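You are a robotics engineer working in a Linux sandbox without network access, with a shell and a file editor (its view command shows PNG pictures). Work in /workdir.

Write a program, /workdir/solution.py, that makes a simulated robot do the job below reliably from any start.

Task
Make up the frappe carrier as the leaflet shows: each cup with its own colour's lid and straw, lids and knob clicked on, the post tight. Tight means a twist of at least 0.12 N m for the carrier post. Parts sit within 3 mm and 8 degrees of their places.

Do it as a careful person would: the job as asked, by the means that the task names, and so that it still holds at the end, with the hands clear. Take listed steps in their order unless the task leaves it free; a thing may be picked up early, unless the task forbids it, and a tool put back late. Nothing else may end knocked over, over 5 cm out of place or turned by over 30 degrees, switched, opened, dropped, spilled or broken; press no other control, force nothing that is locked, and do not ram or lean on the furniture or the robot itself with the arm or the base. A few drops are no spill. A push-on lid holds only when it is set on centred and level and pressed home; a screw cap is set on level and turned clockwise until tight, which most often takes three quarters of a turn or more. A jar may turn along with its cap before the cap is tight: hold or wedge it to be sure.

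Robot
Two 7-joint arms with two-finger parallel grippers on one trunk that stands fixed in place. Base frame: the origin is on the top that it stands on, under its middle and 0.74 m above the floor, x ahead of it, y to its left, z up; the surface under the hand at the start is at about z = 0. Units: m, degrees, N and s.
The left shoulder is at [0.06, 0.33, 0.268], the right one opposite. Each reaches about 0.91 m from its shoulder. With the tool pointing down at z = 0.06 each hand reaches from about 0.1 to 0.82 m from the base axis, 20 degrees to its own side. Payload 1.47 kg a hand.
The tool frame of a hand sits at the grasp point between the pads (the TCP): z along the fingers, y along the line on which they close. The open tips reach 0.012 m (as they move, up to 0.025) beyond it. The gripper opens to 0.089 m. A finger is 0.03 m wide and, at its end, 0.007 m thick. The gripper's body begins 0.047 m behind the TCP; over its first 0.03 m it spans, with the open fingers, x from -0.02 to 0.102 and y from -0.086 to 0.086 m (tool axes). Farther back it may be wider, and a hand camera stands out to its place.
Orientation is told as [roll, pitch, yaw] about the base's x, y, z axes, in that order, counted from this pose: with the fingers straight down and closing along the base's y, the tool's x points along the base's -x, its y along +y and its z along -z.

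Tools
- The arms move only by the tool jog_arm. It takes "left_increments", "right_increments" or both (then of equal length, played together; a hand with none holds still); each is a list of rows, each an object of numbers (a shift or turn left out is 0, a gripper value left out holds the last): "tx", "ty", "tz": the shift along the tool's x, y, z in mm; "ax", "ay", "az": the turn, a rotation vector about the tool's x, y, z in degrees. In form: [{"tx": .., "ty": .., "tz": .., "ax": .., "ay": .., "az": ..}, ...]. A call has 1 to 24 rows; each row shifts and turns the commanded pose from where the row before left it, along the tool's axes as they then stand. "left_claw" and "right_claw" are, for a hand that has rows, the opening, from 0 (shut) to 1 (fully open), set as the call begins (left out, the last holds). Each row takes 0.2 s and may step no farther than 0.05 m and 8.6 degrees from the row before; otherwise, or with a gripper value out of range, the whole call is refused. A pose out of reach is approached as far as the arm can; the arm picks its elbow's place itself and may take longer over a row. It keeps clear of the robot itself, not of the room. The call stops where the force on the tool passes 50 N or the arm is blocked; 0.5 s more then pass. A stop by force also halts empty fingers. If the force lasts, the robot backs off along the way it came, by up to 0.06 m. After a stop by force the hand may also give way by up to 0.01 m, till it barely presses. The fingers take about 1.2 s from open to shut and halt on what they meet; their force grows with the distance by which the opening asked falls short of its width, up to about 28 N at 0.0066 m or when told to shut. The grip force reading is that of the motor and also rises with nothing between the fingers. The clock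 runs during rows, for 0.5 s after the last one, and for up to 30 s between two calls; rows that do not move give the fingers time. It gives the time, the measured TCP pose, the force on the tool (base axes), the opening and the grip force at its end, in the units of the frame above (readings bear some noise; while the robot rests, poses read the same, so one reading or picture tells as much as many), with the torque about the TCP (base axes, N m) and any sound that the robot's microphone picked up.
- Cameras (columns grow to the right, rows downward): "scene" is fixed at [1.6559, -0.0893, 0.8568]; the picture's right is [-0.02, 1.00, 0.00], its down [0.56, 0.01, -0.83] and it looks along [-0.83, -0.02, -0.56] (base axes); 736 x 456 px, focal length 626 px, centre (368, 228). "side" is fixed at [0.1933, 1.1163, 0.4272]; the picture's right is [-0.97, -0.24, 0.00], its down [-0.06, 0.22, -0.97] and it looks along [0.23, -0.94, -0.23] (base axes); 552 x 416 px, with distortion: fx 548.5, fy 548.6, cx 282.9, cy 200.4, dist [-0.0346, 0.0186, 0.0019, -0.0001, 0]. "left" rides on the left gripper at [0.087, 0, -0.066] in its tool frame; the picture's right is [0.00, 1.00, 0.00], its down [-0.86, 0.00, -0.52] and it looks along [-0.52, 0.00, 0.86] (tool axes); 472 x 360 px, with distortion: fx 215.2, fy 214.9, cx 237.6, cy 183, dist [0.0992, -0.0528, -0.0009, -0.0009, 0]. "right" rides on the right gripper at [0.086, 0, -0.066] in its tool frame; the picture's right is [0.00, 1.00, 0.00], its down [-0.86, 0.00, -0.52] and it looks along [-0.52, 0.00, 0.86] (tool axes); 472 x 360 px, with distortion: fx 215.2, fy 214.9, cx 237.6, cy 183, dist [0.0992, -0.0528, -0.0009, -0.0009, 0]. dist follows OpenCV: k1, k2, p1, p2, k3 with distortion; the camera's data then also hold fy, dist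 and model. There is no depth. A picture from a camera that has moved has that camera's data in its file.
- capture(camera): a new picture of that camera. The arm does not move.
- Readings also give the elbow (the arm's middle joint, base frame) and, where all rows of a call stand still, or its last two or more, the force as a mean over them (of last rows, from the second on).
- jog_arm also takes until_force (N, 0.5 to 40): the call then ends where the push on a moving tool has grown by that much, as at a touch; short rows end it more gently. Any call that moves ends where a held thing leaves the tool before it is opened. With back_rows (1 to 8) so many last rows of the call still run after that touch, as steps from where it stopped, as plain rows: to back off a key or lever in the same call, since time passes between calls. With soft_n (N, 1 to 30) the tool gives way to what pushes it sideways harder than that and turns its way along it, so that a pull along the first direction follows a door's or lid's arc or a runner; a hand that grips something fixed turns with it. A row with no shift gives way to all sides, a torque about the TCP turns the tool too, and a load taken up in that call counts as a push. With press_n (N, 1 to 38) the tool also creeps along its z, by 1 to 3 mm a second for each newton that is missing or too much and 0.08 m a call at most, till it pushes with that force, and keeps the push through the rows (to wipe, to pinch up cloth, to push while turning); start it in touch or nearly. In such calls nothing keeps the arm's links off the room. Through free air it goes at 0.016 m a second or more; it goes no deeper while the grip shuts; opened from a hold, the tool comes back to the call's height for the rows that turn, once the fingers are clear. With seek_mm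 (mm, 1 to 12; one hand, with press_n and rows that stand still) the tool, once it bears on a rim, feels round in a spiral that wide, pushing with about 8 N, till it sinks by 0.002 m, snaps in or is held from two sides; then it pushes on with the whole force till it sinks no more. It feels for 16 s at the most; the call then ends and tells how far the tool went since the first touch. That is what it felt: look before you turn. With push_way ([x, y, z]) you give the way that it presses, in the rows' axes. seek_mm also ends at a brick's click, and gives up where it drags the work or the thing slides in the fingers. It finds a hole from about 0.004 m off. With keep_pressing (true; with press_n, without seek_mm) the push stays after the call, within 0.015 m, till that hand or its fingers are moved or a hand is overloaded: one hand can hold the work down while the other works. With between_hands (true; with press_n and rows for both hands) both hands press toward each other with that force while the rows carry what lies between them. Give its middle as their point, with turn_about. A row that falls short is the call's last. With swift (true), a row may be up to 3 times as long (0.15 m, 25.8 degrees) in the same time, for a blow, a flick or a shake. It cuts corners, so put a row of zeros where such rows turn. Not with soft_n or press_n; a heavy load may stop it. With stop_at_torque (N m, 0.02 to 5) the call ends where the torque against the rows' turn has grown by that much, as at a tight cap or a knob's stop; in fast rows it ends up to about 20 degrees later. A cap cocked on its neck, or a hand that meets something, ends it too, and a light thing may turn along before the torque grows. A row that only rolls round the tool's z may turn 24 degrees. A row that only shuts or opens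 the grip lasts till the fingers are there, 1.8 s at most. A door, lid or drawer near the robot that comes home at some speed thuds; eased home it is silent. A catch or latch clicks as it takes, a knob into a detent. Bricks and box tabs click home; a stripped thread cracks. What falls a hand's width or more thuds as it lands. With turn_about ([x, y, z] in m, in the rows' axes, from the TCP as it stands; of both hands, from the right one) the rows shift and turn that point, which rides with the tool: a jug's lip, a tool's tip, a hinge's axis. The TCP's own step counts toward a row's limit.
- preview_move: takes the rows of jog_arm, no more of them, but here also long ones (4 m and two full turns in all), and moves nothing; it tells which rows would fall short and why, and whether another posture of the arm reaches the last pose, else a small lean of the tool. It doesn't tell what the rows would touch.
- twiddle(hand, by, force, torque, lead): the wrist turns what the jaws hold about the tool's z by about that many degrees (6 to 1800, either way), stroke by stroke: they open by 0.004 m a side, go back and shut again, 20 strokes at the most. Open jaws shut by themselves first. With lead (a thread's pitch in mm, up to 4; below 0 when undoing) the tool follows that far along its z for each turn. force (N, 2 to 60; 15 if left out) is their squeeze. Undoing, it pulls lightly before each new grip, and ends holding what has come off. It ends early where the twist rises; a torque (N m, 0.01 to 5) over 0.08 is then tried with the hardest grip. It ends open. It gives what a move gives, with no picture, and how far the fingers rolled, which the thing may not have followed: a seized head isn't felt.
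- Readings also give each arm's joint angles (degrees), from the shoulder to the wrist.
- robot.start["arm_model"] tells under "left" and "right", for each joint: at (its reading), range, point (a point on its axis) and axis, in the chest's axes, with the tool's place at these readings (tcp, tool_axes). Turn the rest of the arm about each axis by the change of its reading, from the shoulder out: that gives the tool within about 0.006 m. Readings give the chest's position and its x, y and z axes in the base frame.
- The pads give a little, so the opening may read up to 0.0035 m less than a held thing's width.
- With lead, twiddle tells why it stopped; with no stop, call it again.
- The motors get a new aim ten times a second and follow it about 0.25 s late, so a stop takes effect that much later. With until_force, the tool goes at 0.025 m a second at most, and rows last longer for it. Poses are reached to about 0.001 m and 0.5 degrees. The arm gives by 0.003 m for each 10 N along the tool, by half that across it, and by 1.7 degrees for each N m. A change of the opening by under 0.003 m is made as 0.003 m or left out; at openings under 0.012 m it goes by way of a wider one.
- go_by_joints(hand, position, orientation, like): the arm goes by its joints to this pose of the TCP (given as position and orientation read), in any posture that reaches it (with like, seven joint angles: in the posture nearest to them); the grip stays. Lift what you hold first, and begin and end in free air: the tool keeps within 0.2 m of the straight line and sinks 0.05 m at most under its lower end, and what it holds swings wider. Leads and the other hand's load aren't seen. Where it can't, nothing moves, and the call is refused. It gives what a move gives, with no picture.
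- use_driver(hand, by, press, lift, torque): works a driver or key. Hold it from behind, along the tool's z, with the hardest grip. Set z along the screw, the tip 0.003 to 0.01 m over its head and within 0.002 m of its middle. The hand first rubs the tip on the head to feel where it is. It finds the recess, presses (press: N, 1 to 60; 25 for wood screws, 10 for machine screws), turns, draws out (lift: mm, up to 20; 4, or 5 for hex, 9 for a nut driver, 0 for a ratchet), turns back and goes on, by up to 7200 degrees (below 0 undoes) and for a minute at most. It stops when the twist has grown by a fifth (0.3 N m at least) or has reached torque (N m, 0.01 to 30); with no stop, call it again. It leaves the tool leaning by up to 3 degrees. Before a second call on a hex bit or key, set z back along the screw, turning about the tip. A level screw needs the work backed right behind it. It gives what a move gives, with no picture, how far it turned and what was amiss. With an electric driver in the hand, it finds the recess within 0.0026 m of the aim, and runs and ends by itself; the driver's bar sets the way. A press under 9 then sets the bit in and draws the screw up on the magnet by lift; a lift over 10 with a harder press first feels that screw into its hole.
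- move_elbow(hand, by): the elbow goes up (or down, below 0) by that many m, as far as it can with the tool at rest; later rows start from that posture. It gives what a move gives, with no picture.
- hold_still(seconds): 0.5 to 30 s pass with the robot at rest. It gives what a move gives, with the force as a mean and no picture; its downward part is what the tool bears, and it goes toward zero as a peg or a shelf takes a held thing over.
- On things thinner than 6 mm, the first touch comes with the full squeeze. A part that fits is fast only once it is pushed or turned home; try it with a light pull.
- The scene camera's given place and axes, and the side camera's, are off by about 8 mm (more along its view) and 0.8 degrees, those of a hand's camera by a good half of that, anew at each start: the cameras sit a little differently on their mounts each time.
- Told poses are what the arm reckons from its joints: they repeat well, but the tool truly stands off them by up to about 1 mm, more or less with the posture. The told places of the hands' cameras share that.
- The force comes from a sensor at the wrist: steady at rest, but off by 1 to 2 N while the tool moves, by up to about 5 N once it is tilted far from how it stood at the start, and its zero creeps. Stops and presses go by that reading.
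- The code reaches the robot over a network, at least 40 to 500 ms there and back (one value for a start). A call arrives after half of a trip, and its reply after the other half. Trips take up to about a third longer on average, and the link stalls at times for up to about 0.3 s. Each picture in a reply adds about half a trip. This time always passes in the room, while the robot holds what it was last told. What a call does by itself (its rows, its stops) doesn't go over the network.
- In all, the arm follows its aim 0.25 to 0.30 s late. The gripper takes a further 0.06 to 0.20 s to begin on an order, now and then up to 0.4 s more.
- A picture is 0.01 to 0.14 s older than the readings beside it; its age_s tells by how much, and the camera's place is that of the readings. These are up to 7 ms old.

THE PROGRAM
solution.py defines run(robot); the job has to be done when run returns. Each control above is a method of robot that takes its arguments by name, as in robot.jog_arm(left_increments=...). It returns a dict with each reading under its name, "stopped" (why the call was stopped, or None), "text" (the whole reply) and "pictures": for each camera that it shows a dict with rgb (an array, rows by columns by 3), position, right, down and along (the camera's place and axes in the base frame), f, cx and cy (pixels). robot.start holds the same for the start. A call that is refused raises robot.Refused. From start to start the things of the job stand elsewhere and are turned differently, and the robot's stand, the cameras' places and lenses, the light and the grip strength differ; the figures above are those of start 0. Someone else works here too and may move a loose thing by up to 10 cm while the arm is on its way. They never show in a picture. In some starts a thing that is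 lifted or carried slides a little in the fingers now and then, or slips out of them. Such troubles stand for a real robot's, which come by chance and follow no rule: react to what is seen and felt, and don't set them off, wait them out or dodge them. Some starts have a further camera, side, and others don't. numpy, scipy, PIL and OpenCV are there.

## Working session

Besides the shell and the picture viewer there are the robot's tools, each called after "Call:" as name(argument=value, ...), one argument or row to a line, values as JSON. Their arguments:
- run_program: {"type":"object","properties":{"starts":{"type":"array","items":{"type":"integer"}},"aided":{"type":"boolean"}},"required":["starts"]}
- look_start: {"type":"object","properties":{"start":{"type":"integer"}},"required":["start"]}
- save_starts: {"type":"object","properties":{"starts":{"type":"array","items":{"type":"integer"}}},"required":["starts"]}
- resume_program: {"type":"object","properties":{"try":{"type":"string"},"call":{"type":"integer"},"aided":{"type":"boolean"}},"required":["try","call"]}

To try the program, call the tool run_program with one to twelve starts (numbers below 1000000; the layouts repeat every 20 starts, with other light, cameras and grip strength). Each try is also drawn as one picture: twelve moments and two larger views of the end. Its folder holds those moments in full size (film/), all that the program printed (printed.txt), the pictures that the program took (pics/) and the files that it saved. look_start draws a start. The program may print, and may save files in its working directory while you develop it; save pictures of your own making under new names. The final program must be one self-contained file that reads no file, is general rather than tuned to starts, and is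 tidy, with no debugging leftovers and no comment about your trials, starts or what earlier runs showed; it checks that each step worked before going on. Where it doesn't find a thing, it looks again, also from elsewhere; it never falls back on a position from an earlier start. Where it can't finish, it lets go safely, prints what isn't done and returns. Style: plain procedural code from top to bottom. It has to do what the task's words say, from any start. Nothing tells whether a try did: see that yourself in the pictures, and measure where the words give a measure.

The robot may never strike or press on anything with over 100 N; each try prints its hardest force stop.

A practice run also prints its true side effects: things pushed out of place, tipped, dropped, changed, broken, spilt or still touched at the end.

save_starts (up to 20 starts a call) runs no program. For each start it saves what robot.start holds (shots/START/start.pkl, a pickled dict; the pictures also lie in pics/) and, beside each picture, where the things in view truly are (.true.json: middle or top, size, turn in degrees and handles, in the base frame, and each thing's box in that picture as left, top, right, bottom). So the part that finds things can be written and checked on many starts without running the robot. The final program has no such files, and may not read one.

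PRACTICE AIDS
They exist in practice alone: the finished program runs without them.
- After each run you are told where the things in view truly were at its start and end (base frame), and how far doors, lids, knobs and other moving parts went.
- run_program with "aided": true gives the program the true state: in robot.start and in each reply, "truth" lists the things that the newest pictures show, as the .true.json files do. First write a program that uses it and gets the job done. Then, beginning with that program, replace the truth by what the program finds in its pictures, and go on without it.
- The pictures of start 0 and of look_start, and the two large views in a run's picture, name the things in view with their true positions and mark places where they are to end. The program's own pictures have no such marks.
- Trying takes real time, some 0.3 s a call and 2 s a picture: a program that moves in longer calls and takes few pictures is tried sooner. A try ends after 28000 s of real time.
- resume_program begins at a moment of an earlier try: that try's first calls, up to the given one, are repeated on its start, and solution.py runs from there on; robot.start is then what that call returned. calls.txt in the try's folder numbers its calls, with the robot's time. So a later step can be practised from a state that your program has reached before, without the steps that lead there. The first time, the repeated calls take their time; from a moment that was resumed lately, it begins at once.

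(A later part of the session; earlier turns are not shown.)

```bash
cd /workdir && cat src/b_see.py
```

```text
# ---------------------------------------------------------------- pictures

def make_view(hand, picture, tool, gap):
    """An undistorted picture with its field of edge directions and the pose that it was taken from."""
    lens = np.array([[picture['f'], 0, picture['cx']], [0, picture.get('fy', picture['f']), picture['cy']], [0, 0, 1]])
    rows, columns = picture['rgb'].shape[:2]
    u, v = cv2.initUndistortRectifyMap(lens, np.array(picture.get('dist', np.zeros(5)), float), None, lens,
                                       (columns, rows), cv2.CV_32FC1)
    image = cv2.remap(picture['rgb'].astype(np.float32), u, v, cv2.INTER_CUBIC, borderMode=cv2.BORDER_REPLICATE)
    image = cv2.GaussianBlur(image, (0, 0), 0.7)
    du, dv = cv2.Sobel(image, -1, 1, 0) / 8, cv2.Sobel(image, -1, 0, 1) / 8
    uu, vv, uv = (du * du).sum(2), (dv * dv).sum(2), (du * dv).sum(2)
    edges = cv2.GaussianBlur(np.stack([uu - vv, 2 * uv], 2) / (uu + vv + 40)[..., None], (0, 0), 0.7)
    return dict(hand=hand, image=image, edges=edges, tool=tool, gap=gap, load=[], lens=lens,
                valid=(u > 2) & (v > 2) & (u < columns - 3) & (v < rows - 3), eye=np.array(picture['position'], float),
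                axes=np.stack([picture['right'], picture['down'], picture['along']], 1))


def camera(view):
    """The camera's place and axes, corrected for how it sits on its mount."""
    mount = state['mount'][view['hand']]
    return view['eye'] + view['axes'] @ mount[:3], view['axes'] @ turned(mount[3:])


def project(view, points, tangents=None):
    """Pixels of points; with tangents, also the unit normals of the curves there."""
    eye, axes = (part.astype(np.float32) for part in camera(view))
    local = (np.asarray(points, np.float32) - eye) @ axes
    flat = local[..., :2] / np.maximum(local[..., 2:], 0.005)
    pixels = flat * np.diag(view['lens'])[:2].astype(np.float32) + view['lens'][:2, 2].astype(np.float32)
    if tangents is None:
        return pixels
    along = tangents @ axes
    along = along[..., :2] - flat * along[..., 2:]
    return pixels, unit(np.stack([along[..., 1], -along[..., 0]], -1))


def sample(image, pixels, outside=0):
    return cv2.remap(image, np.ascontiguousarray(pixels, np.float32), None, cv2.INTER_LINEAR, borderValue=outside)


def fill(image, pixels, value):
    hull = cv2.convexHull(np.clip(np.round(pixels), -8000, 8000).astype(np.int32))
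    cv2.fillConvexPoly(image, hull, float(value))


def cover(view, thing):
    """For each pixel, the height below which this thing is hidden by the others or by the fingers."""
    pieces = [piece for other in parts() if other is not thing and not other.get('held') for piece in slices(other)]
    pieces += [slab_corners(name) for name in ('carrier', 'rack') if things[name]['p'] is not None and name != thing['kind']]
    pieces.sort(key=lambda piece: piece[:, 2].mean())
    heights = np.full(view['valid'].shape, -0.1, np.float32)
    for piece in pieces:
        fill(heights, project(view, piece), piece[:, 2].mean() - 0.002)
    for piece in view['load'] if not thing.get('held') else []:
        fill(heights, project(view, piece), 9)
    if thing.get('held') and thing['kind'] == 'straw':  # It doesn't show against its own lid.
        for other in parts():
            if other is not thing and other['colour'] == thing['colour']:
                fill(heights, project(view, slices(other).reshape(-1, 3)), 9)
    for low, high in finger_boxes(view['gap']) if view['tool'] else []:
        corners = np.stack(np.meshgrid(*zip(low, high)), -1).reshape(-1, 3)
        if thing.get('held'):  # The pads' faces lie behind it.
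            corners[:, 1] += np.sign(corners[:, 1]) * (0.002 + 0.15 * view['gap'] * (corners[:, 0] < 0))
        fill(heights, project(view, view['tool'][0] + corners @ view['tool'][1].T), 9)
    heights[~view['valid']] = 9
    return cv2.dilate(heights, np.ones((5, 5), np.uint8))


# ---------------------------------------------------------------- models of what the camera sees

@functools.lru_cache(None)
def solid_model(kind, count):
    """About count points on the rings and sides of a part, then a few on its faces for their paint.

    Columns: radius, height, angle, side (for points of a silhouette line), weight, and the normals of two faces.
    """
    shape, rows, paints = SHAPES[kind], [], []
    steps = np.diff(shape, axis=0)
    normals = unit(np.column_stack([steps[:, 1], -steps[:, 0]]))
    lengths = np.minimum(steps[:, 1], 14 * shape[:, 0].max())
    spacing = (2 * np.pi * shape[:, 0].sum() + 2 * lengths.sum()) / count
    for k in range(1, len(shape) - 1):
        n = max(2, round(2 * np.pi * shape[k, 0] / spacing))
        rows += [[*shape[k], (i + 0.5) * 2 * np.pi / n, 0, PROFILES[kind][k][2], *normals[k - 1], *normals[k]] for i in range(n)]
    for k in np.flatnonzero(steps[:, 1] > 0.003):
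        n = max(1, round(lengths[k] / spacing))
        rows += [[*(shape[k] + steps[k] * (i + 0.5) / n), 0, side, 1, *normals[k], *normals[k]] for i in range(n) for side in (1, -1)]
    for k, row in enumerate(PROFILES[kind]):
        spots = [(0.35, 0.3), (0.5, -0.3), (0.65, 0), (0.8, 0)] if k < len(steps) and steps[k, 1] else [(0.45, 0.8), (0.45, 2.9), (0.45, 5)]
        for share, angle in (spots if row[3] else []):
            rows.append([*(shape[k] + steps[k] * share), angle, 0, 1, *normals[k], *normals[k]])
            paints.append(row[3])
    return np.array(rows, np.float32), np.array(paints)


@functools.lru_cache(None)
def flat_model(kind, count):
    """Points and tangents on the edges of a flat thing in its own frame, then points for its paints."""
    if kind == 'leaflet':
        lines = [[(-0.2, s), (0.2, s)] for s in (0.0, 0.095, 0.182, 0.267, 0.297)]
        lines += [[(u, 0.095 if abs(u) == 0.1 else 0), (u, 0.267)] for u in (-0.21, -0.1, 0, 0.1, 0.21)]
        lines = [on_leaflet(*np.transpose(line)) for line in lines]
        spots = [(on_leaflet(u, 0.045), 'grey') for u in (-0.18, -0.025, 0.02, 0.18)]
        spots += [(on_leaflet(u, s), 'grey') for u, s in ((-0.18, 0.15), (-0.08, 0.24), (0.02, 0.22), (0.08, 0.22), (0.17, 0.28))]
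        spots += [(on_leaflet(u, s), 'ink') for u, s in ((-0.15, 0.215), (-0.05, 0.12), (-0.108, 0.04), (0.07, 0.045), (0.13, 0.045))]
        spots += [((u, -0.015, 0), 'wood') for u in (-0.18, -0.06, 0.06, 0.18)]
    else:
        x, y, z = SLABS[kind]
        lines = [[(x - 0.015, y, z), (0.015 - x, y, z)], [(-x, y - 0.015, z), (-x, 0.015 - y, z)]]
        lines = [np.array(line) * [sign, sign, 1] for line in lines for sign in (1, -1)]
        spots = [((u, v, z), 'grey') for u in (-0.42, -0.2, 0.2, 0.42) for v in (-0.14, 0.14)]
    wells = WELLS if kind == 'carrier' else []
    if kind == 'carrier':
        spots = [((u, v, z), 'wood') for u in (-0.083, 0, 0.083) for v in (-0.07, 0.07)]
        spots += [((u + d, v, WELL_FLOOR + 0.002), colour) for colour, (u, v) in CUP_WELLS.items() for d in (-0.006, 0.006)]
    spacing = (sum(np.linalg.norm(b - a) for a, b in lines) + sum(2 * np.pi * radius for _, radius in wells)) / count
    rows = []
    for a, b in lines:
        n = max(1, round(np.linalg.norm(b - a) / spacing))
        rows += [[*(a + (b - a) * (i + 0.5) / n), *unit(b - a)] for i in range(n)]
    for (u, v), radius in wells:
        n = max(2, round(2 * np.pi * radius / spacing))
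        rows += [[*([u, v, z] + radius * spoke), *np.cross(spoke, UP)] for spoke in level(np.arange(n) * 2 * np.pi / n)]
    rows += [[*spot, 1, 0, 0] for spot, _ in spots]
    return np.array(rows, np.float32), np.array([paint for _, paint in spots])


def outline(kind, p, a, eye, count):
    """Model points, tangents and weights (0 where unseen) for many poses, and the paints of the last points."""
    p, a = p.astype(np.float32), a.astype(np.float32)
    if kind not in SHAPES:
        rows, paints = flat_model(kind, count)
        axes = np.stack([a, np.cross(UP, a), np.broadcast_to(UP, a.shape)], 1).astype(np.float32)
        return p[:, None] + rows[:, :3] @ axes, rows[:, 3:] @ axes, np.ones((len(p), len(rows)), np.float32), paints
    rows, paints = solid_model(kind, count)
    r, z, angle, side, plain, r1, z1, r2, z2 = rows.T
    sight = eye.astype(np.float32) - p
    high = np.sum(sight * a, 1, keepdims=True)
    toward = sight - high * a
    far = np.linalg.norm(toward, axis=1, keepdims=True) + 1e-6
    axes = np.stack([toward / far, np.cross(a, toward / far), a], 1)
    graze = (r - z1 * (high - z) / np.maximum(r1, 1e-6)) / far
    cos = np.where(side != 0, np.clip(graze, -1, 1), np.cos(angle))
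    sin = np.where(side != 0, side * np.sqrt(1 - cos * cos), np.sin(angle))
    facing, next_facing = (nr * (far * cos - r) + nz * (high - z) for nr, nz in ((r1, z1), (r2, z2)))
    first, second = facing > 0, next_facing > 0
    weight = np.where(side != 0, np.abs(graze) < 1, np.where(first & second, plain, first | second))
    weight[:, -len(paints):] *= np.clip(2.5 * facing[:, -len(paints):] / np.hypot(far, high) - 0.25, 0, 1)
    for radius, height in SHAPES[kind][1:-1].astype(np.float32):
        share = (height - z) / (high - z + 1e-7)
        beside = (r * cos * (1 - share) + share * far) ** 2 + (r * sin * (1 - share)) ** 2
        weight = weight * ~((share > 1e-4) & (share < 1) & (beside < (radius - 2e-4) ** 2))
    points = np.stack([r * cos, r * sin, z + 0 * cos], 2)
    tangents = np.where(side[:, None] != 0, np.stack([-z1 * cos, -z1 * sin, r1 + 0 * cos], 2), np.stack([-sin, cos, 0 * cos], 2))
    return p[:, None] + points @ axes, tangents @ axes, weight.astype(np.float32), paints


def has_paint(view, pixels, name, shade=1):
    """From 0 to 1, how well the colours at these pixels agree with a paint; shade is how much darker they may be."""
    colours = (sample(view['image'], pixels) + 8) / (state['white'][view['hand']] + 8)
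    values = cv2.cvtColor(colours.astype(np.float32), cv2.COLOR_RGB2HSV)
    values[..., 0] = (values[..., 0] + 60) % 360 - 60
    low, high = np.transpose(PAINTS[name])
    return np.clip(1 + np.minimum(values - low * (1, 1, shade), high - values) / (5, 0.08, 0.15 * shade), 0, 1).prod(-1)


def rate(thing, p, a, views, covers, count):
    """How well poses of a thing agree with the pictures (up to 1), and how many pictures' worth of it is in sight."""
    edge, sight, paint = np.zeros(len(p)), np.zeros(len(p)), {}
    for view, hidden in zip(views, covers):
        pixels = project(view, p)
        margin = 100 if thing['kind'] in SHAPES else 2000
        near = np.flatnonzero(np.all((pixels > -margin) & (pixels < np.add(hidden.shape[::-1], margin)), 1))
        for chunk in np.array_split(near, len(near) * count // 100000 + 1) if len(near) else []:
            points, tangents, weight, paints = outline(thing['kind'], p[chunk], a[chunk], camera(view)[0], count)
            pixels, normals = project(view, points, tangents)
            shown = weight * (sample(hidden, pixels, 9) < points[..., 2])
            n = points.shape[1] - len(paints)
            field, u, v = sample(view['edges'], pixels[:, :n]), normals[:, :n, 0], normals[:, :n, 1]
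            share = shown[:, :n] / (weight[:, :n].sum(1, keepdims=True) + 1e-6)
            edge[chunk] += np.sum(share * (field[..., 0] * (u * u - v * v) + field[..., 1] * 2 * u * v), 1)
            sight[chunk] += share.sum(1)
            shade = 0.45 if np.linalg.norm(p[chunk] - view['eye'], axis=1).mean() < 0.21 else 1
            for name in set(paints):
                columns = n + np.flatnonzero(paints == name)
                colour = thing['colour'] if name == 'own' else name
                unsure = colour not in COLOURS and (thing.get('held') or thing.get('placed'))  # It mirrors what is round it.
                agrees = 1 if unsure else has_paint(view, pixels[:, columns], colour, shade)
                totals = paint.setdefault(name, np.zeros((2, len(p))))
                totals[:, chunk] += np.sum(shown[:, columns] * agrees, 1), shown[:, columns].sum(1)
    doubt = sum(np.log(0.05 + 0.95 * good / (every + 1e-6)) * every / (every + 0.5) for good, every in paint.values())
    judged = sum(every / (every + 0.5) for _, every in paint.values())
    return np.exp((doubt - 0.02) / (judged + 0.03)) * (0.25 + 0.75 * edge / (sight + 0.02)), sight


def match(thing, views):
    """How well the thing's present pose agrees with the pictures, and how much of it they show."""
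    score, sight = rate(thing, thing['p'][None], thing['a'][None], views, [cover(view, thing) for view in views], 100)
    return score[0], sight[0]


def crowded(thing, p, a):
    """Which poses would put a part where another one is."""
    clash = np.zeros(len(p), bool)
    if thing['kind'] in SHAPES:
        centre = p + a * size(thing)[1] / 2
        for other in parts():
            if other is not thing and not other.get('held'):
                along = (centre - other['p']) @ other['a']
                beside = np.linalg.norm(centre - other['p'] - along[:, None] * other['a'], axis=1)
                clash |= (beside < size(other)[0] + 0.5 * size(thing)[0]) & (along > -0.003) & (along < size(other)[1] + 0.003)
    return clash


def coloured_spots(thing, views, covers, spots, heights):
    """The spots over which the part's colour shows at one of these heights."""
    points = np.concatenate([np.column_stack([spots, np.full(len(spots), height)]) for height in heights])
    points = np.resize(points, (len(points) // 1000 + 1, 1000, 3))
    good, every = 0, 0
    for view, hidden in zip(views, covers):
        pixels = project(view, points)
        shown = sample(hidden, pixels, 9) < points[..., 2]
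        good, every = good + shown * has_paint(view, pixels, thing['colour']), every + shown
    share = (good / (every + 0.5)).ravel()[:len(spots) * len(heights)].reshape(-1, len(spots)).max(0)
    return spots[share >= 0.4 * share.max()]


def search(thing, views, spots, tipped=False, axes=None):
    """The best pose of a resting thing, evolved from first guesses with its middle over these spots."""
    covers, solid = [cover(view, thing) for view in views], thing['kind'] in SHAPES

    def any_axes(n):
        if not solid:
            return level(random.uniform(0, 2 * np.pi, n))
        lean = np.radians(random.choice([0, 20, 20, 40, 55, 70, 85, 85, 85, 90, 140, 180], n) * tipped)[:, None]
        return np.cos(lean) * UP + np.sin(lean) * level(random.uniform(0, 2 * np.pi, n))

    if solid:
        spots = coloured_spots(thing, views, covers, spots, (0.012, 0.03, 0.055) if tipped else (0.008 + size(thing)[1] * 0.6,))
        spots = np.tile(spots, (np.clip(8000 // len(spots), 1, 200) if tipped else 1, 1))
    free = [1, 1, 0] if not solid else [tipped] * 3
    xy, axes = spots, any_axes(len(spots)) if axes is None else np.broadcast_to(axes, (len(spots), 3))
    stages = [(150, 1.0), (60, 0.8), (30, 0.6), (12, 0.4), (6, 0.25), (3, 0.15), (1, 0)] if any(free) else [(30, 0.6), (6, 0.3), (1, 0)]
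    for stage, (keep, spread) in enumerate(stages):
        p = np.concatenate([rest(thing, xy[i:i + 5000], axes[i:i + 5000]) for i in range(0, len(xy), 5000)])
        scores, sight = rate(thing, p, axes, views, covers, (70 if stage else 30) * (1 if solid else 2))
        scores *= ~crowded(thing, p, axes) * np.where(axes[:, 2] < -0.2, 0.85, 1)
        order = np.argsort(-scores * sight / (sight + 0.3))[:5000]
        if keep == 1:
            return scores[order[0]], p[order[0]], axes[order[0]]
        cells = np.round(np.column_stack([xy[order] / 0.01, axes[order] * 2]) / spread)
        best = order[np.sort(np.unique(cells, axis=0, return_index=True)[1])[:keep]]
        brood = max(12, 400 // keep)
        noise = random.normal(size=(len(best) * brood, 5)) * spread * random.uniform(0.2, 1.5, (len(best) * brood, 1))
        noise[::brood] = 0
        xy = np.repeat(xy[best], brood, 0) + noise[:, :2] * (0.005 if solid else 0.012)
        axes = unit(np.repeat(axes[best], brood, 0) + noise[:, 2:] * free * (0.2 if solid else 0.08))
        if tipped and spread > 0.5:
            axes[1::3] = any_axes(len(axes[1::3]))


def edge_offsets(thing, view, hidden, reach):
    """How far the picture's edges lie from the outline (pixels), their weights, and how a shift of each point changes that."""
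    eye, axes = camera(view)
    points, tangents, weight, paints = outline(thing['kind'], thing['p'][None], thing['a'][None], eye, 200 if thing['kind'] in SHAPES else 400)
    points, tangents, weight = (values[0, :-len(paints)] for values in (points, tangents, weight))
    pixels, normals = project(view, points, tangents)
    steps = np.arange(-reach - 1, reach + 1.01, 0.5)
    strip = sample(view['image'], pixels[:, None] + steps[:, None] * normals[:, None])
    change, steps = strip[:, 2:] - strip[:, :-2], steps[2:-2]
    # The carrier's top is brighter and redder than its wells, its sides and the mat.
    strength = np.maximum(0, change @ [0.9, 0.3, -0.2]) if thing['kind'] == 'carrier' else np.linalg.norm(change, axis=2)
    before, here, after = strength[:, :-2], strength[:, 1:-1], strength[:, 2:]
    peaks = here * (here >= before) * (here >= after)
    best = np.arange(len(points)), np.argmax(np.sqrt(peaks) * np.exp(-0.8 * (steps / reach) ** 2), 1)
    offsets = steps[best[1]] + 0.25 * (before - after)[best] / np.minimum((before - 2 * here + after)[best], -1e-6)
    weight = weight * (sample(hidden, pixels[None], 9)[0] < points[:, 2]) * np.clip((peaks[best] - 3) / 9, 0, 1)
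    local = (points - eye) @ axes
    depth = np.maximum(local[:, 2:], 0.005)
    slope = np.column_stack([normals, -np.sum(normals * local[:, :2] / depth, 1)]) * view['lens'][0, 0] / depth
    return points, offsets * (weight > 0), weight, slope @ axes.T


def fit(thing, views, play, reaches=(3, 2, 1.5, 1.5), axes=np.eye(3), pivot=None, mount=False):
    """Pulls the thing's outline onto the edges in the pictures; with mount, the camera's seat is fitted too.

    play is how far the thing may be off: along the axes, then round them (radians) about the pivot.
    A part may also look a little thicker or thinner than it is.
    """
    pivot = thing['p'] if pivot is None else pivot
    stiffness = 1 / np.r_[play, 3e-4 if thing['kind'] in SHAPES else 1e-6, [0.008] * 3 + [0.01] * 3 if mount else []] ** 2
    moved = np.r_[np.zeros(7), state['mount'][views[0]['hand']] if mount else []]
    for reach in reaches:
        rows, offsets, weights = [], [], []
        for view in views:
            points, offset, weight, slope = edge_offsets(thing, view, cover(view, thing), reach)
            eye, seat = camera(view)
            outward = unit(np.cross(np.cross(thing['a'], points - thing['p']), thing['a']))
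            columns = [slope @ axes, np.cross(points - pivot, slope) @ axes, np.sum(slope * outward, 1, keepdims=True)]
            rows.append(np.hstack(columns + ([-slope @ seat, -np.cross(points - eye, slope) @ seat] if mount else [])))
            offsets.append(offset)
            weights.append(weight)
        rows, offsets, weights = np.vstack(rows), np.concatenate(offsets), np.concatenate(weights)
        step, moved[6] = np.zeros(len(moved)), 0
        for width in (reach, reach / 2, reach / 3, reach / 3):
            weighted = rows.T * 0.5 * weights / (1 + ((offsets - rows @ step) / width) ** 2)
            step = np.linalg.solve(weighted @ rows + np.diag(stiffness), weighted @ offsets - stiffness * moved)
        moved += step
        turn = turned(axes @ step[3:6])
        thing['p'], thing['a'] = pivot + axes @ step[:3] + turn @ (thing['p'] - pivot), turn @ thing['a']
        pivot = pivot + axes @ step[:3]
        if mount:
            state['mount'][views[0]['hand']] = moved[7:].copy()


def spots_round(centre, radius, step):
    grid = np.mgrid[-radius:radius:step, -radius:radius:step].reshape(2, -1).T
    return centre[:2] + grid[np.linalg.norm(grid, axis=1) <= radius]


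def list_things():
    things.clear()
    names = [(kind, kind, 'grey') for kind in ('carrier', 'mat', 'leaflet', 'rack')]
    names += [(f'{colour} {kind}', kind, colour) for kind in ('cup', 'lid', 'straw') for colour in COLOURS]
    names += [('sugar tin', 'tin', 'pink'), ('coffee tin', 'tin', 'brown'), ('knob', 'knob', 'brown'), ('post', 'post', 'grey')]
    names += [(f'milk pot {n}', 'pot', 'grey') for n in range(1, 5)]
    for name, kind, colour in names:
        things[name] = dict(name=name, kind=kind, colour=colour, p=None, a=UP)


def balance(views):
    """Takes the bare mat in these pictures of one camera as its neutral colour."""
    mat = things['mat']
    points = mat['p'] + random.uniform([-1, -1, 1], [1, 1, 1], (1, 800, 3)) * SLABS['mat'] @ frame(mat).T
    colours = [sample(view['image'], project(view, points))[sample(cover(view, mat), project(view, points), 9) < 0] for view in views]
    state['white'][views[0]['hand']] = np.median(np.concatenate(colours), 0)


def find(thing, views, spots, sure=0.66):
    """The score and the best pose of a part over these spots; standing is tried first, and preferred."""
    best = search(thing, views, spots)
    for wanted, where in ((sure, spots_round(best[1], 0.016, 0.004)), (0.5, spots[::2])):
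        if best[0] < wanted:
            other = search(thing, views, where, True)
            best = other if other[0] > best[0] + 0.03 and tilt(other[2]) > 6 else best
    return best
```

```bash
cd /workdir && cat src/c_arm.py src/d_look.py
```

```text
# ---------------------------------------------------------------- the arm and the room round it

def call(control, **arguments):
    try:
        state['reply'] = getattr(state['robot'], control)(**arguments)
    except state['robot'].Refused as refusal:
        raise RuntimeError(f'{control} was refused: {refusal}')
    state['clicked'] |= any(sound in str(state['reply'].get('heard')) for sound in ('click', 'snap'))
    return state['reply']


def reading(name):
    return np.array(state['reply'][f"{state['hand']}_{name}"], float)


def tool_pose():
    return reading('position'), Rotation.from_euler('xyz', reading('orientation'), degrees=True).as_matrix() * [-1, 1, -1]


def shoulder(hand=None):
    start = state['robot'].start
    return np.add(start['chest position'], start['arm_model'][hand or state['hand']]['point'][0])


def chain(joints):
    """For rows of joint angles: the tool's places and axes, and a point and the direction of each joint's axis."""
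    model = state['robot'].start['arm_model'][state['hand']]
    turn = np.tile(np.eye(3), (len(joints), 1, 1))
    shift = np.tile(state['robot'].start['chest position'], (len(joints), 1))
    points, axes = [], []
    for i, (point, axis) in enumerate(zip(np.array(model['point']), unit(np.array(model['axis'])))):
        points.append(turn @ point + shift)
        axes.append(turn @ axis)
        turn = turn @ turned(np.radians(joints[:, i:i + 1] - model['at'][i]) * axis)
        shift = points[-1] - turn @ point
    return turn @ model['tcp'] + shift, turn @ np.transpose(model['tool_axes']), np.stack(points, 1), np.stack(axes, 1)


def postures(places, turns):
    """Joint angles with the elbow up for these tool poses, which of them are within easy reach, and the joints' places."""
    model = state['robot'].start['arm_model'][state['hand']]
    low, high = np.transpose(model['range'])
    joints = np.tile([0.0, 0, 0, 90, 0, 90, 0], (len(places), 1))
    wrist = places - 0.2 * turns[:, :, 2] - shoulder()
    joints[:, 0] = np.degrees(np.arctan2(wrist[:, 1], wrist[:, 0])) * model['axis'][0][2]
    _, now, _, axes = chain(joints)
    rest_of_turn = Rotation.from_matrix(turns @ now.transpose(0, 2, 1)).as_quat()
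    joints[:, 6] = 2 * np.degrees(np.arctan2(np.sum(rest_of_turn[:, :3] * axes[:, 6], 1), rest_of_turn[:, 3]))
    free = [0, 1, 3, 4, 5, 6]
    for _ in range(20):
        place, now, points, axes = chain(joints)
        error = np.hstack([places - place, 0.3 * Rotation.from_matrix(turns @ now.transpose(0, 2, 1)).as_rotvec()])
        slopes = np.concatenate([np.cross(axes, place[:, None] - points), 0.3 * axes], 2)[:, free]
        step = np.linalg.solve(slopes @ slopes.transpose(0, 2, 1) + 1e-4 * np.eye(6), slopes @ error[:, :, None])[:, :, 0]
        joints[:, free] += np.degrees(step / np.maximum(1, np.abs(step).max(1, keepdims=True) / 0.4))
        joints[:, 6] = (joints[:, 6] + 180) % 360 - 180
        joints[:, :6] = np.clip(joints[:, :6], low[:6] + 5, high[:6] - 5)
    easy = (np.linalg.norm(error, axis=1) < 0.001) & (np.abs(joints[:, 6]) < 145) & (joints[:, 5] > 10)
    return joints, easy & (np.linalg.norm(points[:, 5] - shoulder(), axis=1) < 0.638), points


def box_points(boxes, spacing):
    points = []
    for a, b in np.array(boxes):
        grid = np.stack(np.meshgrid(*[np.linspace(i, j, int(abs(j - i) / spacing) + 2) for i, j in zip(a, b)]), -1).reshape(-1, 3)
        points.append(grid[np.any(np.isclose(grid, a) | np.isclose(grid, b), 1)])
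    return np.concatenate(points).astype(np.float32)


@functools.lru_cache(None)
def hand_points(gap):
    """Points on the finger tips, and on the rest of the hand, in tool axes."""
    fingers = finger_boxes(gap)
    return box_points(fingers[:4], 0.007), box_points([*fingers[4:], *HAND], 0.014)


def cells(points):
    """Where points lie on the height map, whose cells are 2 mm wide."""
    return (points[..., :2] + np.float32([0.3, 1.0])) / np.float32(0.002)


def obstacles(skip=None):
    """Maps of the height of all that is known, widened by 2, 8, 20 and 48 mm."""
    pieces = [piece for other in parts() if other is not skip and not other.get('held') for piece in slices(other)]
    pieces += [slab_corners(name) for name in SLABS if things[name]['p'] is not None]
    other_arm = (*shoulder(OTHER[state['hand']])[:2], 0.1, 0.65)
    pieces += [[x, y, top] + radius * level(np.arange(16) * np.pi / 8) for x, y, radius, top in state['fixtures'] + [other_arm]]
    leaflet = things['leaflet']
    for up in np.linspace(0, LEAFLET[1], 40) if leaflet['p'] is not None else []:
        strip = on_leaflet(np.array([-1, 1, 1, -1]) * LEAFLET[0], [up, up, LEAFLET[1] + 0.01, LEAFLET[1] + 0.01])
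        strip[:, 2] = strip[0, 2] + 0.006
        pieces.append(leaflet['p'] + strip @ frame(leaflet).T)
    heights = np.zeros((900, 750), np.float32)
    for piece in sorted(pieces, key=lambda piece: piece[:, 2].max()):
        fill(heights, cells(piece), piece[:, 2].max())
    kernels = [cv2.getStructuringElement(shape, (3, 3)) for shape in (cv2.MORPH_RECT, cv2.MORPH_CROSS, cv2.MORPH_CROSS)]
    maps = {}
    for n in range(24):
        heights = cv2.dilate(heights, kernels[n % 3])
        if 2 * n + 2 in (2, 8, 20, 48):
            maps[2 * n + 2] = heights
    return maps


def headroom(heights, points):
    """For each row of points, by how much the lowest one clears the height map."""
    below = cv2.remap(heights, np.ascontiguousarray(cells(points), np.float32), None, cv2.INTER_NEAREST)
    return (points[..., 2] - below).min(1)


def carried(points, places, turns):
    """Points in tool axes, for each of these tool poses."""
    return places[:, None].astype(np.float32) + points @ turns.transpose(0, 2, 1).astype(np.float32)


def arm_headroom(maps, joints):
    """By how much the upper arm, the forearm and the wrist clear the things under them."""
    links = [joints[:, a] + (joints[:, b] - joints[:, a]) * share for a, b in ((1, 3), (3, 5), (5, 6)) for share in (0.25, 0.5, 0.75, 1)]
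    return headroom(maps[48], np.stack(links, 1)) - 0.05


def pose_costs(places, turns, gap, maps):
    """How awkward it is to come down on these tool poses: infinite where the hand would touch or the arm not reach."""
    tips, body = hand_points(round(float(gap), 3))
    costs = (1 + turns[:, 2, 2]) * 1.5
    costs[turns[:, 2, 2] > 0.04] = np.inf
    for hand, place, turn in state['barred']:
        near = (np.linalg.norm((places - place) * [1, 1, 0.4], axis=1) < 0.04) & (np.sum(turns * turn, (1, 2)) > 2.7)
        costs[near & (hand == state['hand'])] = np.inf
    for points, least, margin, wider in ((tips, 0.001, 2, 8), (body, 0.005, 8, 20)):
        left = np.flatnonzero(np.isfinite(costs))
        for chunk in np.array_split(left, len(left) // 300 + 1) if len(left) else []:
            world = carried(points, places[chunk], turns[chunk])
            costs[chunk] += np.where(headroom(maps[margin], world) < least, np.inf, 0.5 * (headroom(maps[wider], world) < least))
    left = np.flatnonzero(np.isfinite(costs))
    if len(left):
        joints, easy, points = postures(places[left], turns[left])
        easy &= (arm_headroom(maps, points) > 0) & (np.linalg.norm(points[:, 5] + 0.07 * UP - shoulder(), axis=1) < 0.642)
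        costs[left] += np.where(easy, 0.3 * (joints[:, 6] / 145) ** 4 + 0.2 * (joints[:, 4] / 90) ** 2, np.inf)
    return costs


def tool_poses(p, a, feet, axes):
    """For each way of holding a part (its foot and axis in tool axes), 24 tool poses round the part at p, a."""
    spokes = rings(np.array([[1.0, 0]]), a, 24)[0]
    part = np.stack([spokes, np.cross(a, spokes), np.broadcast_to(a, spokes.shape)], 2)
    radial = unit(np.cross([0, -1, 0], axes))
    turns = part @ np.stack([radial, np.cross(axes, radial), axes], 1)[:, None]
    return (p - (turns @ feet[:, None, :, None])[..., 0]).reshape(-1, 3), turns.reshape(-1, 3, 3)


def load():
    """The part in the hand, with its pose brought up to date; None if the hand is empty."""
    for thing in parts():
        if thing.get('held'):
            place, turn = tool_pose()
            thing['p'], thing['a'] = place + turn @ thing['held'][0], turn @ thing['held'][1]
            return thing
    return None


def follow(poses, step=0.04, claw=None, **options):
    """Moves the tool through these poses in straight lines; tells why it was stopped, if it was."""
    rows, (place, turn) = [], tool_pose()
    for goal, goal_turn in poses:
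        spin = Rotation.from_matrix(turn.T @ goal_turn).as_rotvec()
        count = int(max(np.linalg.norm(goal - place) / step, np.degrees(np.linalg.norm(spin)) / 8)) + 1
        for i in range(count):
            shift = (goal - place) / count @ turn @ turned(spin * i / count)
            rows.append(dict(zip(('tx', 'ty', 'tz', 'ax', 'ay', 'az'), np.r_[shift * 1000, np.degrees(spin) / count].tolist())))
        place, turn = goal, goal_turn
    if claw is not None:
        options[state['hand'] + '_claw'] = float(np.clip(claw / FULL_GAP, 0, 1))
    for chunk in np.array_split(rows, (len(rows) - 1) // 24 + 1):
        stopped = call('jog_arm', **{state['hand'] + '_increments': list(chunk)}, **options)['stopped']
        if load() and reading('finger_gap') < 0.4 * load()['width']:
            raise RuntimeError(f"the {load()['name']} slipped out of the fingers")
        if stopped:
            return stopped
    return None


def rise(height, **options):
    place, turn = tool_pose()
    return follow([(place + height * UP, turn)], **options)


def set_gap(gap):
    follow([tool_pose()], claw=gap)


def swing(turn, place):
    """A tool's orientation as its lean (a rotation vector) and its turn from the direction of the arm."""
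    axis = np.cross(-UP, turn[:, 2])
    lean = unit(axis) * np.arctan2(np.linalg.norm(axis), -turn[2, 2])
    ahead, arm = turned(-lean) @ turn[:, 0], place - 0.2 * turn[:, 2] - shoulder()
    heading = np.arctan2(arm[1], arm[0])
    return np.r_[lean, heading + (np.arctan2(ahead[1], ahead[0]) - heading + np.pi) % (2 * np.pi) - np.pi]


def on_top(xy):
    """How far points lie inside the part of the table between the robot and the mat's far side."""
    corners = [shoulder('left'), shoulder('right'), *slab_corners('mat')] if things['mat']['p'] is not None else None
    if corners is None:
        return np.ones(xy.shape[:-1])
    hull = cv2.convexHull(np.float32(corners)[:, :2].copy())[:, 0]
    sides = unit(np.roll(hull, -1, 0) - hull)
    return ((xy[..., None, 1] - hull[:, 1]) * sides[:, 0] - (xy[..., None, 0] - hull[:, 0]) * sides[:, 1]).min(-1)


def travel(goal, goal_turn, claw=None):
    """Goes up, across and down to a pose, on the lowest way that is clear, within reach and over the table."""
    (place, turn), maps, held = tool_pose(), obstacles(), load()
    points = np.vstack(hand_points(round(float(reading('finger_gap')), 3)) + (hand_points(round(claw, 3)) if claw else ()))
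    if held:
        points = np.vstack([points, (slices(held).reshape(-1, 3) - place) @ turn]).astype(np.float32)
    first, last = swing(turn, place), swing(goal_turn, goal)
    way = (goal - place) * [1, 1, 0]
    share = np.linspace(0, 1, int(max(np.linalg.norm(way) / 0.025, np.degrees(np.abs(last - first)).max() / 6)) + 2)[:, None]
    angles = first + (last - first) * share
    turns = turned(angles[:, :3]) @ turned(angles[:, 3:] * UP) * [1, -1, -1]
    routes = []
    for bulge in (0, 0.06, -0.06, 0.12, -0.12, 0.2, -0.2) if np.linalg.norm(way) > 0.1 else (0,):
        path = (place + way * share + np.cross(UP, unit(way)) * bulge * np.sin(np.pi * share)) * [1, 1, 0]
        needed = 0.015 - headroom(maps[20], carried(points, path, turns))
        needed[[0, -1]] = place[2], goal[2]
        path[:, 2] = np.minimum(np.maximum.accumulate(needed), np.maximum.accumulate(needed[::-1])[::-1])
        path[:, 2] = np.max([path[:, 2], np.r_[path[1:, 2], 0], np.r_[0, path[:-1, 2]]], 0)
        _, easy, joints = postures(path, turns)
        risk = 3 * np.mean(np.clip(0.12 - on_top(path), 0, 1)) if held else 0
        routes.append((path[:, 2].mean() + 0.2 * abs(bulge) + risk + np.mean(~easy | (arm_headroom(maps, joints) < 0)), path))
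    path = min(routes, key=lambda route: route[0])[1]
    if path[0, 2] > place[2] + 0.004:
        expect(rise(path[0, 2] - place[2], step=0.03))
    expect(follow([*zip(path[1:], turns[1:]), (path[-1], goal_turn), (goal, goal_turn)], claw=claw))
    if np.linalg.norm(reading('position') - goal) > 0.006:
        state['barred'].append((state['hand'], goal, goal_turn))
        raise RuntimeError('the arm fell short')


def expect(stopped):
    if stopped:
        raise RuntimeError(f'the arm was stopped: {stopped}')


def go_by_joints(place, turn):
    joints = postures(place[None], turn[None])[0][0]
    angles = Rotation.from_matrix(turn * [-1, 1, -1]).as_euler('xyz', degrees=True)
    expect(call('go_by_joints', hand=state['hand'], position=place.tolist(), orientation=angles.tolist(), like=joints.tolist())['stopped'])


def upright_tool(heading):
    """The tool pointing down with its camera on this side."""
    return turned(heading * UP) * [1, -1, -1]


def ready_pose():
    side = np.sign(shoulder()[1])
    return shoulder() * [1, 1, 0] + [0.25, -0.1 * side, 0.42], upright_tool(-0.4 * side)


def park():
    """Takes the hand out to its own side and back."""
    heading = 2.2 * np.sign(shoulder()[1])
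    go_by_joints(shoulder() * [1, 1, 0] + 0.4 * level(heading) + 0.42 * UP, upright_tool(heading))


# ---------------------------------------------------------------- looking

FLAT_PLAY = (0.02, 0.02, 1e-5, 1e-5, 1e-5, 0.1)


def look(name=None):
    name = name or state['hand']
    picture = state['robot'].capture(camera=name)['pictures'][name]
    view = make_view(name, picture, tool_pose() if name == state['hand'] else None, reading('finger_gap'))
    state['count'] = view['number'] = state['count'] + 1
    if load():
        view['load'] = slices(load())
    elif name == state['hand']:
        state['views'] = state['views'][-13:] + [view]
    return view


def views_of(thing):
    """The pictures taken since the thing last moved."""
    return [view for view in state['views'] if view['number'] > thing.get('moved', 0)]


def look_at(point, distance, earlier=(), lowest=0.0, tries=3):
    """Takes a picture of a point, from as different a side as it can from those of the earlier pictures."""
    start = state['robot'].start
    picture, maps = start['pictures'][state['hand']], obstacles()
    turn = Rotation.from_euler('xyz', start[state['hand'] + '_orientation'], degrees=True).as_matrix() * [-1, 1, -1]
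    eye, along = (picture['position'] - np.array(start[state['hand'] + '_position'])) @ turn, picture['along'] @ turn
    leans = np.radians([-30, -15, 0, 15, 0, 15])
    feet = eye + along * distance * np.array([1, 1, 1, 1, 1.3, 1.3])[:, None]
    places, turns = tool_poses(point, UP, feet, -np.column_stack([np.sin(leans), 0 * leans, np.cos(leans)]))
    places[:, 2] = np.maximum(places[:, 2], lowest)
    costs = pose_costs(places - 0.02 * UP, turns, FULL_GAP, {margin: maps[max(margin, 20)] for margin in maps})
    sights = places + turns @ eye - point
    costs += 0.5 * np.linalg.norm(places - reading('position'), axis=1) + 3 * np.linalg.norm(sights, axis=1) + 2 * (unit(sights)[:, 2] < 0.7)
    costs += 0.7 * (headroom(maps[2], point + sights[:, None] * np.linspace(0.06 / distance, 1, 40)[:, None]) < 0)
    for view in earlier:
        costs += 2 * np.exp(-np.sum((unit(sights) - unit(view['eye'] - point)) ** 2, 1) / 0.25)
    if not np.isfinite(costs.min()):
        raise RuntimeError('there is no place to look from')
    try:
        travel(places[np.argmin(costs)], turns[np.argmin(costs)], FULL_GAP)
    except RuntimeError:
        if not tries:
            raise
        return look_at(point, distance, earlier, lowest, tries - 1)
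    return look()


def table_spots(step, margin):
    spots = spots_round(things['mat']['p'], 0.8, step)
    return spots[(on_top(spots) > -margin) | (inside('mat', spots) > -0.13) & (on_top(spots) > -2 * margin)]


def adopt(thing, found, views):
    """Takes over a pose that a search gave, and sharpens it."""
    thing['score'], thing['p'], thing['a'] = found
    fit(thing, views, (0.004, 0.004, 0.001) + (0.1 if tilt(thing['a']) > 1 else 1e-4,) * 3, pivot=middle(thing))
    straws = [things[colour + ' straw'] for colour in COLOURS]
    if thing['kind'] == 'straw' and all(s['p'] is not None and tilt(s['a']) < 10 and not s.get('placed') for s in straws):
        feet = np.array([straw['p'] for straw in straws]) * [1, 1, 0]
        if np.abs(feet - feet.mean(0)).max() < 0.07:
            things['rack'].update(p=feet.mean(0), a=np.linalg.svd(feet - feet.mean(0))[2][0])


def find_carrier():
    """Finds the carrier from afar, then from close by, and with it how the cameras sit."""
    carrier = things['carrier']
    for attempt in range(4):
        scene = look('scene')
        score, p, a = search(carrier, [scene], np.tile(spots_round(np.array([0.45, 0.0]), 0.5, 0.01), (12, 1)))
        far = p if score > 0.4 else np.array([0.45, 0.25 * (attempt - 1.5), 0])
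        views = [look_at(far, 0.4, lowest=0.36)]
        score, p, a = search(carrier, views, np.tile(spots_round(far, 0.08 if score > 0.4 else 0.35, 0.008), (30, 1)))
        if score > 0.55:
            carrier['p'], carrier['a'] = p, a
            state['mount']['scene'][:3] = np.clip((p - far) @ scene['axes'], -0.04, 0.04)
            return scene, views
    raise RuntimeError('the carrier is nowhere to be seen')


def find_flat(name, views, spots, axes):
    thing = things[name]
    tries = [search(thing, views, spots, axes=axes())]
    while max(found[0] for found in tries) < 0.45 and len(tries) < 4:
        tries.append(search(thing, views, spots, axes=axes()))
    thing['score'], thing['p'], thing['a'] = max(tries, key=lambda found: found[0])
    fit(thing, views, FLAT_PLAY, (6, 4, 3, 2))


def calibrate(views):
    """Finds how the hand's camera sits on its mount, from four pictures of the carrier."""
    carrier = things['carrier']
    while len(views) < 4:
        views.append(look_at(carrier['p'], 0.3, views, lowest=0.23))
    fit(carrier, views, FLAT_PLAY, (10, 8, 6, 4, 3, 2, 2, 1.5), mount=True)
    if match(carrier, views)[0] < 0.6:
        raise RuntimeError('the pictures of the carrier do not agree')
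    balance(views)


def survey():
    """Finds the carrier, the mat, the leaflet and all the parts."""
    scene, views = find_carrier()
    carrier, mat = things['carrier'], things['mat']
    fit(carrier, [scene], (1e-5,) * 6, (6, 4, 3, 2), mount=True)
    find_flat('mat', [scene] + views, spots_round(carrier['p'], 0.1, 0.003), lambda: carrier['a'])
    balance([scene])
    spots = np.tile(spots_round(carrier['p'], 0.6, 0.015), (8, 1))
    away = np.arctan2(*(spots - carrier['p'][:2]).T[::-1])
    find_flat('leaflet', [scene] + views, spots, lambda: level(away - np.pi / 2 + random.uniform(-1.1, 1.1, len(spots))))
    calibrate(views)
    look_round()
    for name in ('mat', 'leaflet'):
        fit(things[name], state['views'], FLAT_PLAY, (8, 6, 4, 3, 2))
    balance(state['views'])
    loose = [thing for thing in things.values() if thing['kind'] in SHAPES]
    spots = table_spots(0.004, 0.04)
    for thing in loose:
        found = search(thing, state['views'], spots[inside('mat', spots) > -0.03])
        if found[0] > 0.38:
            adopt(thing, found, state['views'])
    for thing in loose:
        if thing['p'] is None or match(thing, state['views'])[0] < 0.6:
            found = find(thing, state['views'], spots)
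            if found[0] > 0.38:
                adopt(thing, found, state['views'])
    if things['post']['p'] is not None:
        state['fixtures'].append((*things['post']['p'][:2], 0.006, 0.022))


def look_round(count=3):
    """Takes pictures of both ends of the mat."""
    mat = things['mat']
    for end in sorted((mat['p'] + 0.28 * mat['a'], mat['p'] - 0.28 * mat['a']), key=lambda end: end[1]):
        views = []
        while len(views) < count:
            views.append(look_at(end, 0.34, views, lowest=0.23))


def seek(thing):
    """Looks for a part that isn't where it was: first round its last place, then over the whole table."""
    last, thing['p'], thing['moved'] = thing['p'], None, state['count']
    if last is not None:
        last = np.r_[last[:2], 0.02]
        for _ in range(2):
            look_at(last, 0.32, views_of(thing), lowest=0.2)
        found = find(thing, views_of(thing), spots_round(last, 0.16, 0.004), 1)
        if found[0] > 0.55:
            return adopt(thing, found, views_of(thing))
    for point in (things['mat']['p'], (things['mat']['p'] + shoulder() * [1, 1, 0]) / 2):
        look_at(point, 0.4, views_of(thing), lowest=0.25)
    look_round(2)
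    found = find(thing, views_of(thing), table_spots(0.004, 0.1), 1)
    if found[0] < 0.42:
        raise RuntimeError(f"the {thing['name']} is nowhere to be seen")
    return adopt(thing, found, views_of(thing))


def review(view, target):
    """Follows other loose parts that this picture shows to have moved."""
    for thing in parts():
        if thing is not target and not thing.get('placed') and np.linalg.norm(middle(thing) - view['eye']) < 0.45:
            score, sight = match(thing, [view])
            if sight > 0.7 and score < 0.2:
                found = search(thing, [view], spots_round(thing['p'], 0.13, 0.003))
                if found[0] > 0.6 and np.linalg.norm(found[1] - thing['p']) > 0.008:
                    thing['moved'] = view['number'] - 1
                    adopt(thing, found, [view])


def locate(thing):
    """Measures a loose part from the hand's pose above it; tells whether the hand is still in place to take it."""
    view, before = look(), (middle(thing), thing['a'])
    review(view, thing)
    fit(thing, [view], (0.004, 0.004, 1e-4, 1e-4, 1e-4, 1e-4), (6, 4, 2))
    score = match(thing, [view])[0]
    if score < 0.4 or np.linalg.norm(middle(thing) - before[0]) > 0.008:
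        found = find(thing, [view], spots_round(before[0], 0.13, 0.003))
        thing['moved'] = view['number'] - 1
        if found[0] < 0.5:
            seek(thing)
        else:
            adopt(thing, found, [view])
        return False
    rim = ground(thing['p'] + 0.5 * SHAPES[thing['kind']][1, 0] * level(np.arange(8) * np.pi / 4))
    if score < 0.62 or tilt(thing['a']) > 1 or np.ptp(rim) > 0:
        if thing.get('studied', -1) < thing.get('moved', 0):
            views = [view, look_at(middle(thing), 0.2, [view])]
            views.append(look_at(middle(thing), 0.2, views))
            adopt(thing, find(thing, views, spots_round(middle(thing), 0.015, 0.003), 1), views)
            thing['studied'] = state['count']
            return False
    fit(thing, [view], (0.003, 0.003, 3e-4) + (0.01 if tilt(thing['a']) > 1 else 1e-4,) * 3, pivot=middle(thing))
    return True


def ends_at(straw, view, hidden, feet, axes):
    """From 0 to 1, how plainly the straw's colour reaches just as far as these feet."""
    sight = unit(view['eye'] - feet)
    across = np.cross(np.cross(axes, sight), axes)
    step = 0.0028 * axes / np.maximum(np.linalg.norm(across, axis=1, keepdims=True), 0.2)
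    pixels = project(view, (feet + size(straw)[0] * unit(across))[:, None] + step[:, None] * np.array([[1], [2], [-1], [-2]]))
    own = has_paint(view, pixels, straw['colour'])
    return np.where(sample(hidden, pixels, 9).max(1) > feet[:, 2], 0.5, own[:, :2].mean(1) * (1 - own[:, 2:].mean(1)))


def measure_grip(thing, view):
    """Measures how the part sits between the fingers, allowing for a slide or a swivel; tells how well that fits."""
    place, turn = view['tool']
    pivot, hidden = place + turn[:, 2] * (finger_reach(thing['width']) - 0.008), cover(view, thing)
    across = unit(np.cross(turn[:, 1], UP))
    slides, slips = np.array([0.003 * across, 0.008 * np.cross(turn[:, 1], across)]), np.zeros((1, 3))
    for spread, count in ((1, 3000), (0.35, 900), (0.12, 450)):
        noise = random.normal(size=(count, 3)) * spread * random.choice([0, 0.5, 1, 1.4], (count, 3))
        slips = np.vstack([slips, np.resize(slips, (count, 3)) + noise])
        swivel = turned(0.2 * slips[:, 2:] * turn[:, 1])
        feet, axes = pivot + swivel @ (thing['p'] - pivot) + slips[:, :2] @ slides, swivel @ thing['a']
        scores, sight = rate(thing, feet, axes, [view], [hidden], 120)
        if thing['kind'] == 'straw':
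            scores *= 0.6 + 0.4 * ends_at(thing, view, hidden, feet, axes)
        best = np.argsort(np.abs(slips) ** 0.7 @ (0.06, 0.05, 0.05) - scores * sight / (sight + 0.05))[:6]
        slips = slips[best]
    thing['p'], thing['a'] = feet[best[0]], axes[best[0]]
    fit(thing, [view], (0.001, 0.0005, 0.001, 0.01, 0.02, 0.01), axes=turn, pivot=pivot)
    thing['held'], view['load'] = ((thing['p'] - place) @ turn, thing['a'] @ turn), slices(thing)
    return match(thing, [view])[0]


def measure_carrier(view):
    """Brings the carrier's pose up to date, and with it that of the parts on it; tells whether it was seen."""
    carrier = things['carrier']
    placed = [(thing, (thing['p'] - carrier['p']) @ frame(carrier)) for thing in parts() if thing.get('placed')]

    def take_along():
        for thing, local in placed:
            thing['p'] = on_carrier(*local)

    before = carrier['p'], carrier['a']
    fit(carrier, [view], (0.002, 0.002, 1e-5, 1e-5, 1e-5, 0.01), (4, 2, 1.5))
    take_along()
    score, sight = match(carrier, [view])
    if score < 0.45 and sight > 0.1:
        spots = np.tile(spots_round(before[0], 0.12, 0.004), (4, 1))
        found = search(carrier, [view], spots, axes=unit(before[1] + random.normal(size=(len(spots), 3)) * [0.2, 0.2, 0]))
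        carrier['p'], carrier['a'] = found[1:] if found[0] > max(0.45, score + 0.1) else before
        take_along()
        fit(carrier, [view], (0.002, 0.002, 1e-5, 1e-5, 1e-5, 0.01))
        take_along()
    return match(carrier, [view])[0] > 0.35
```

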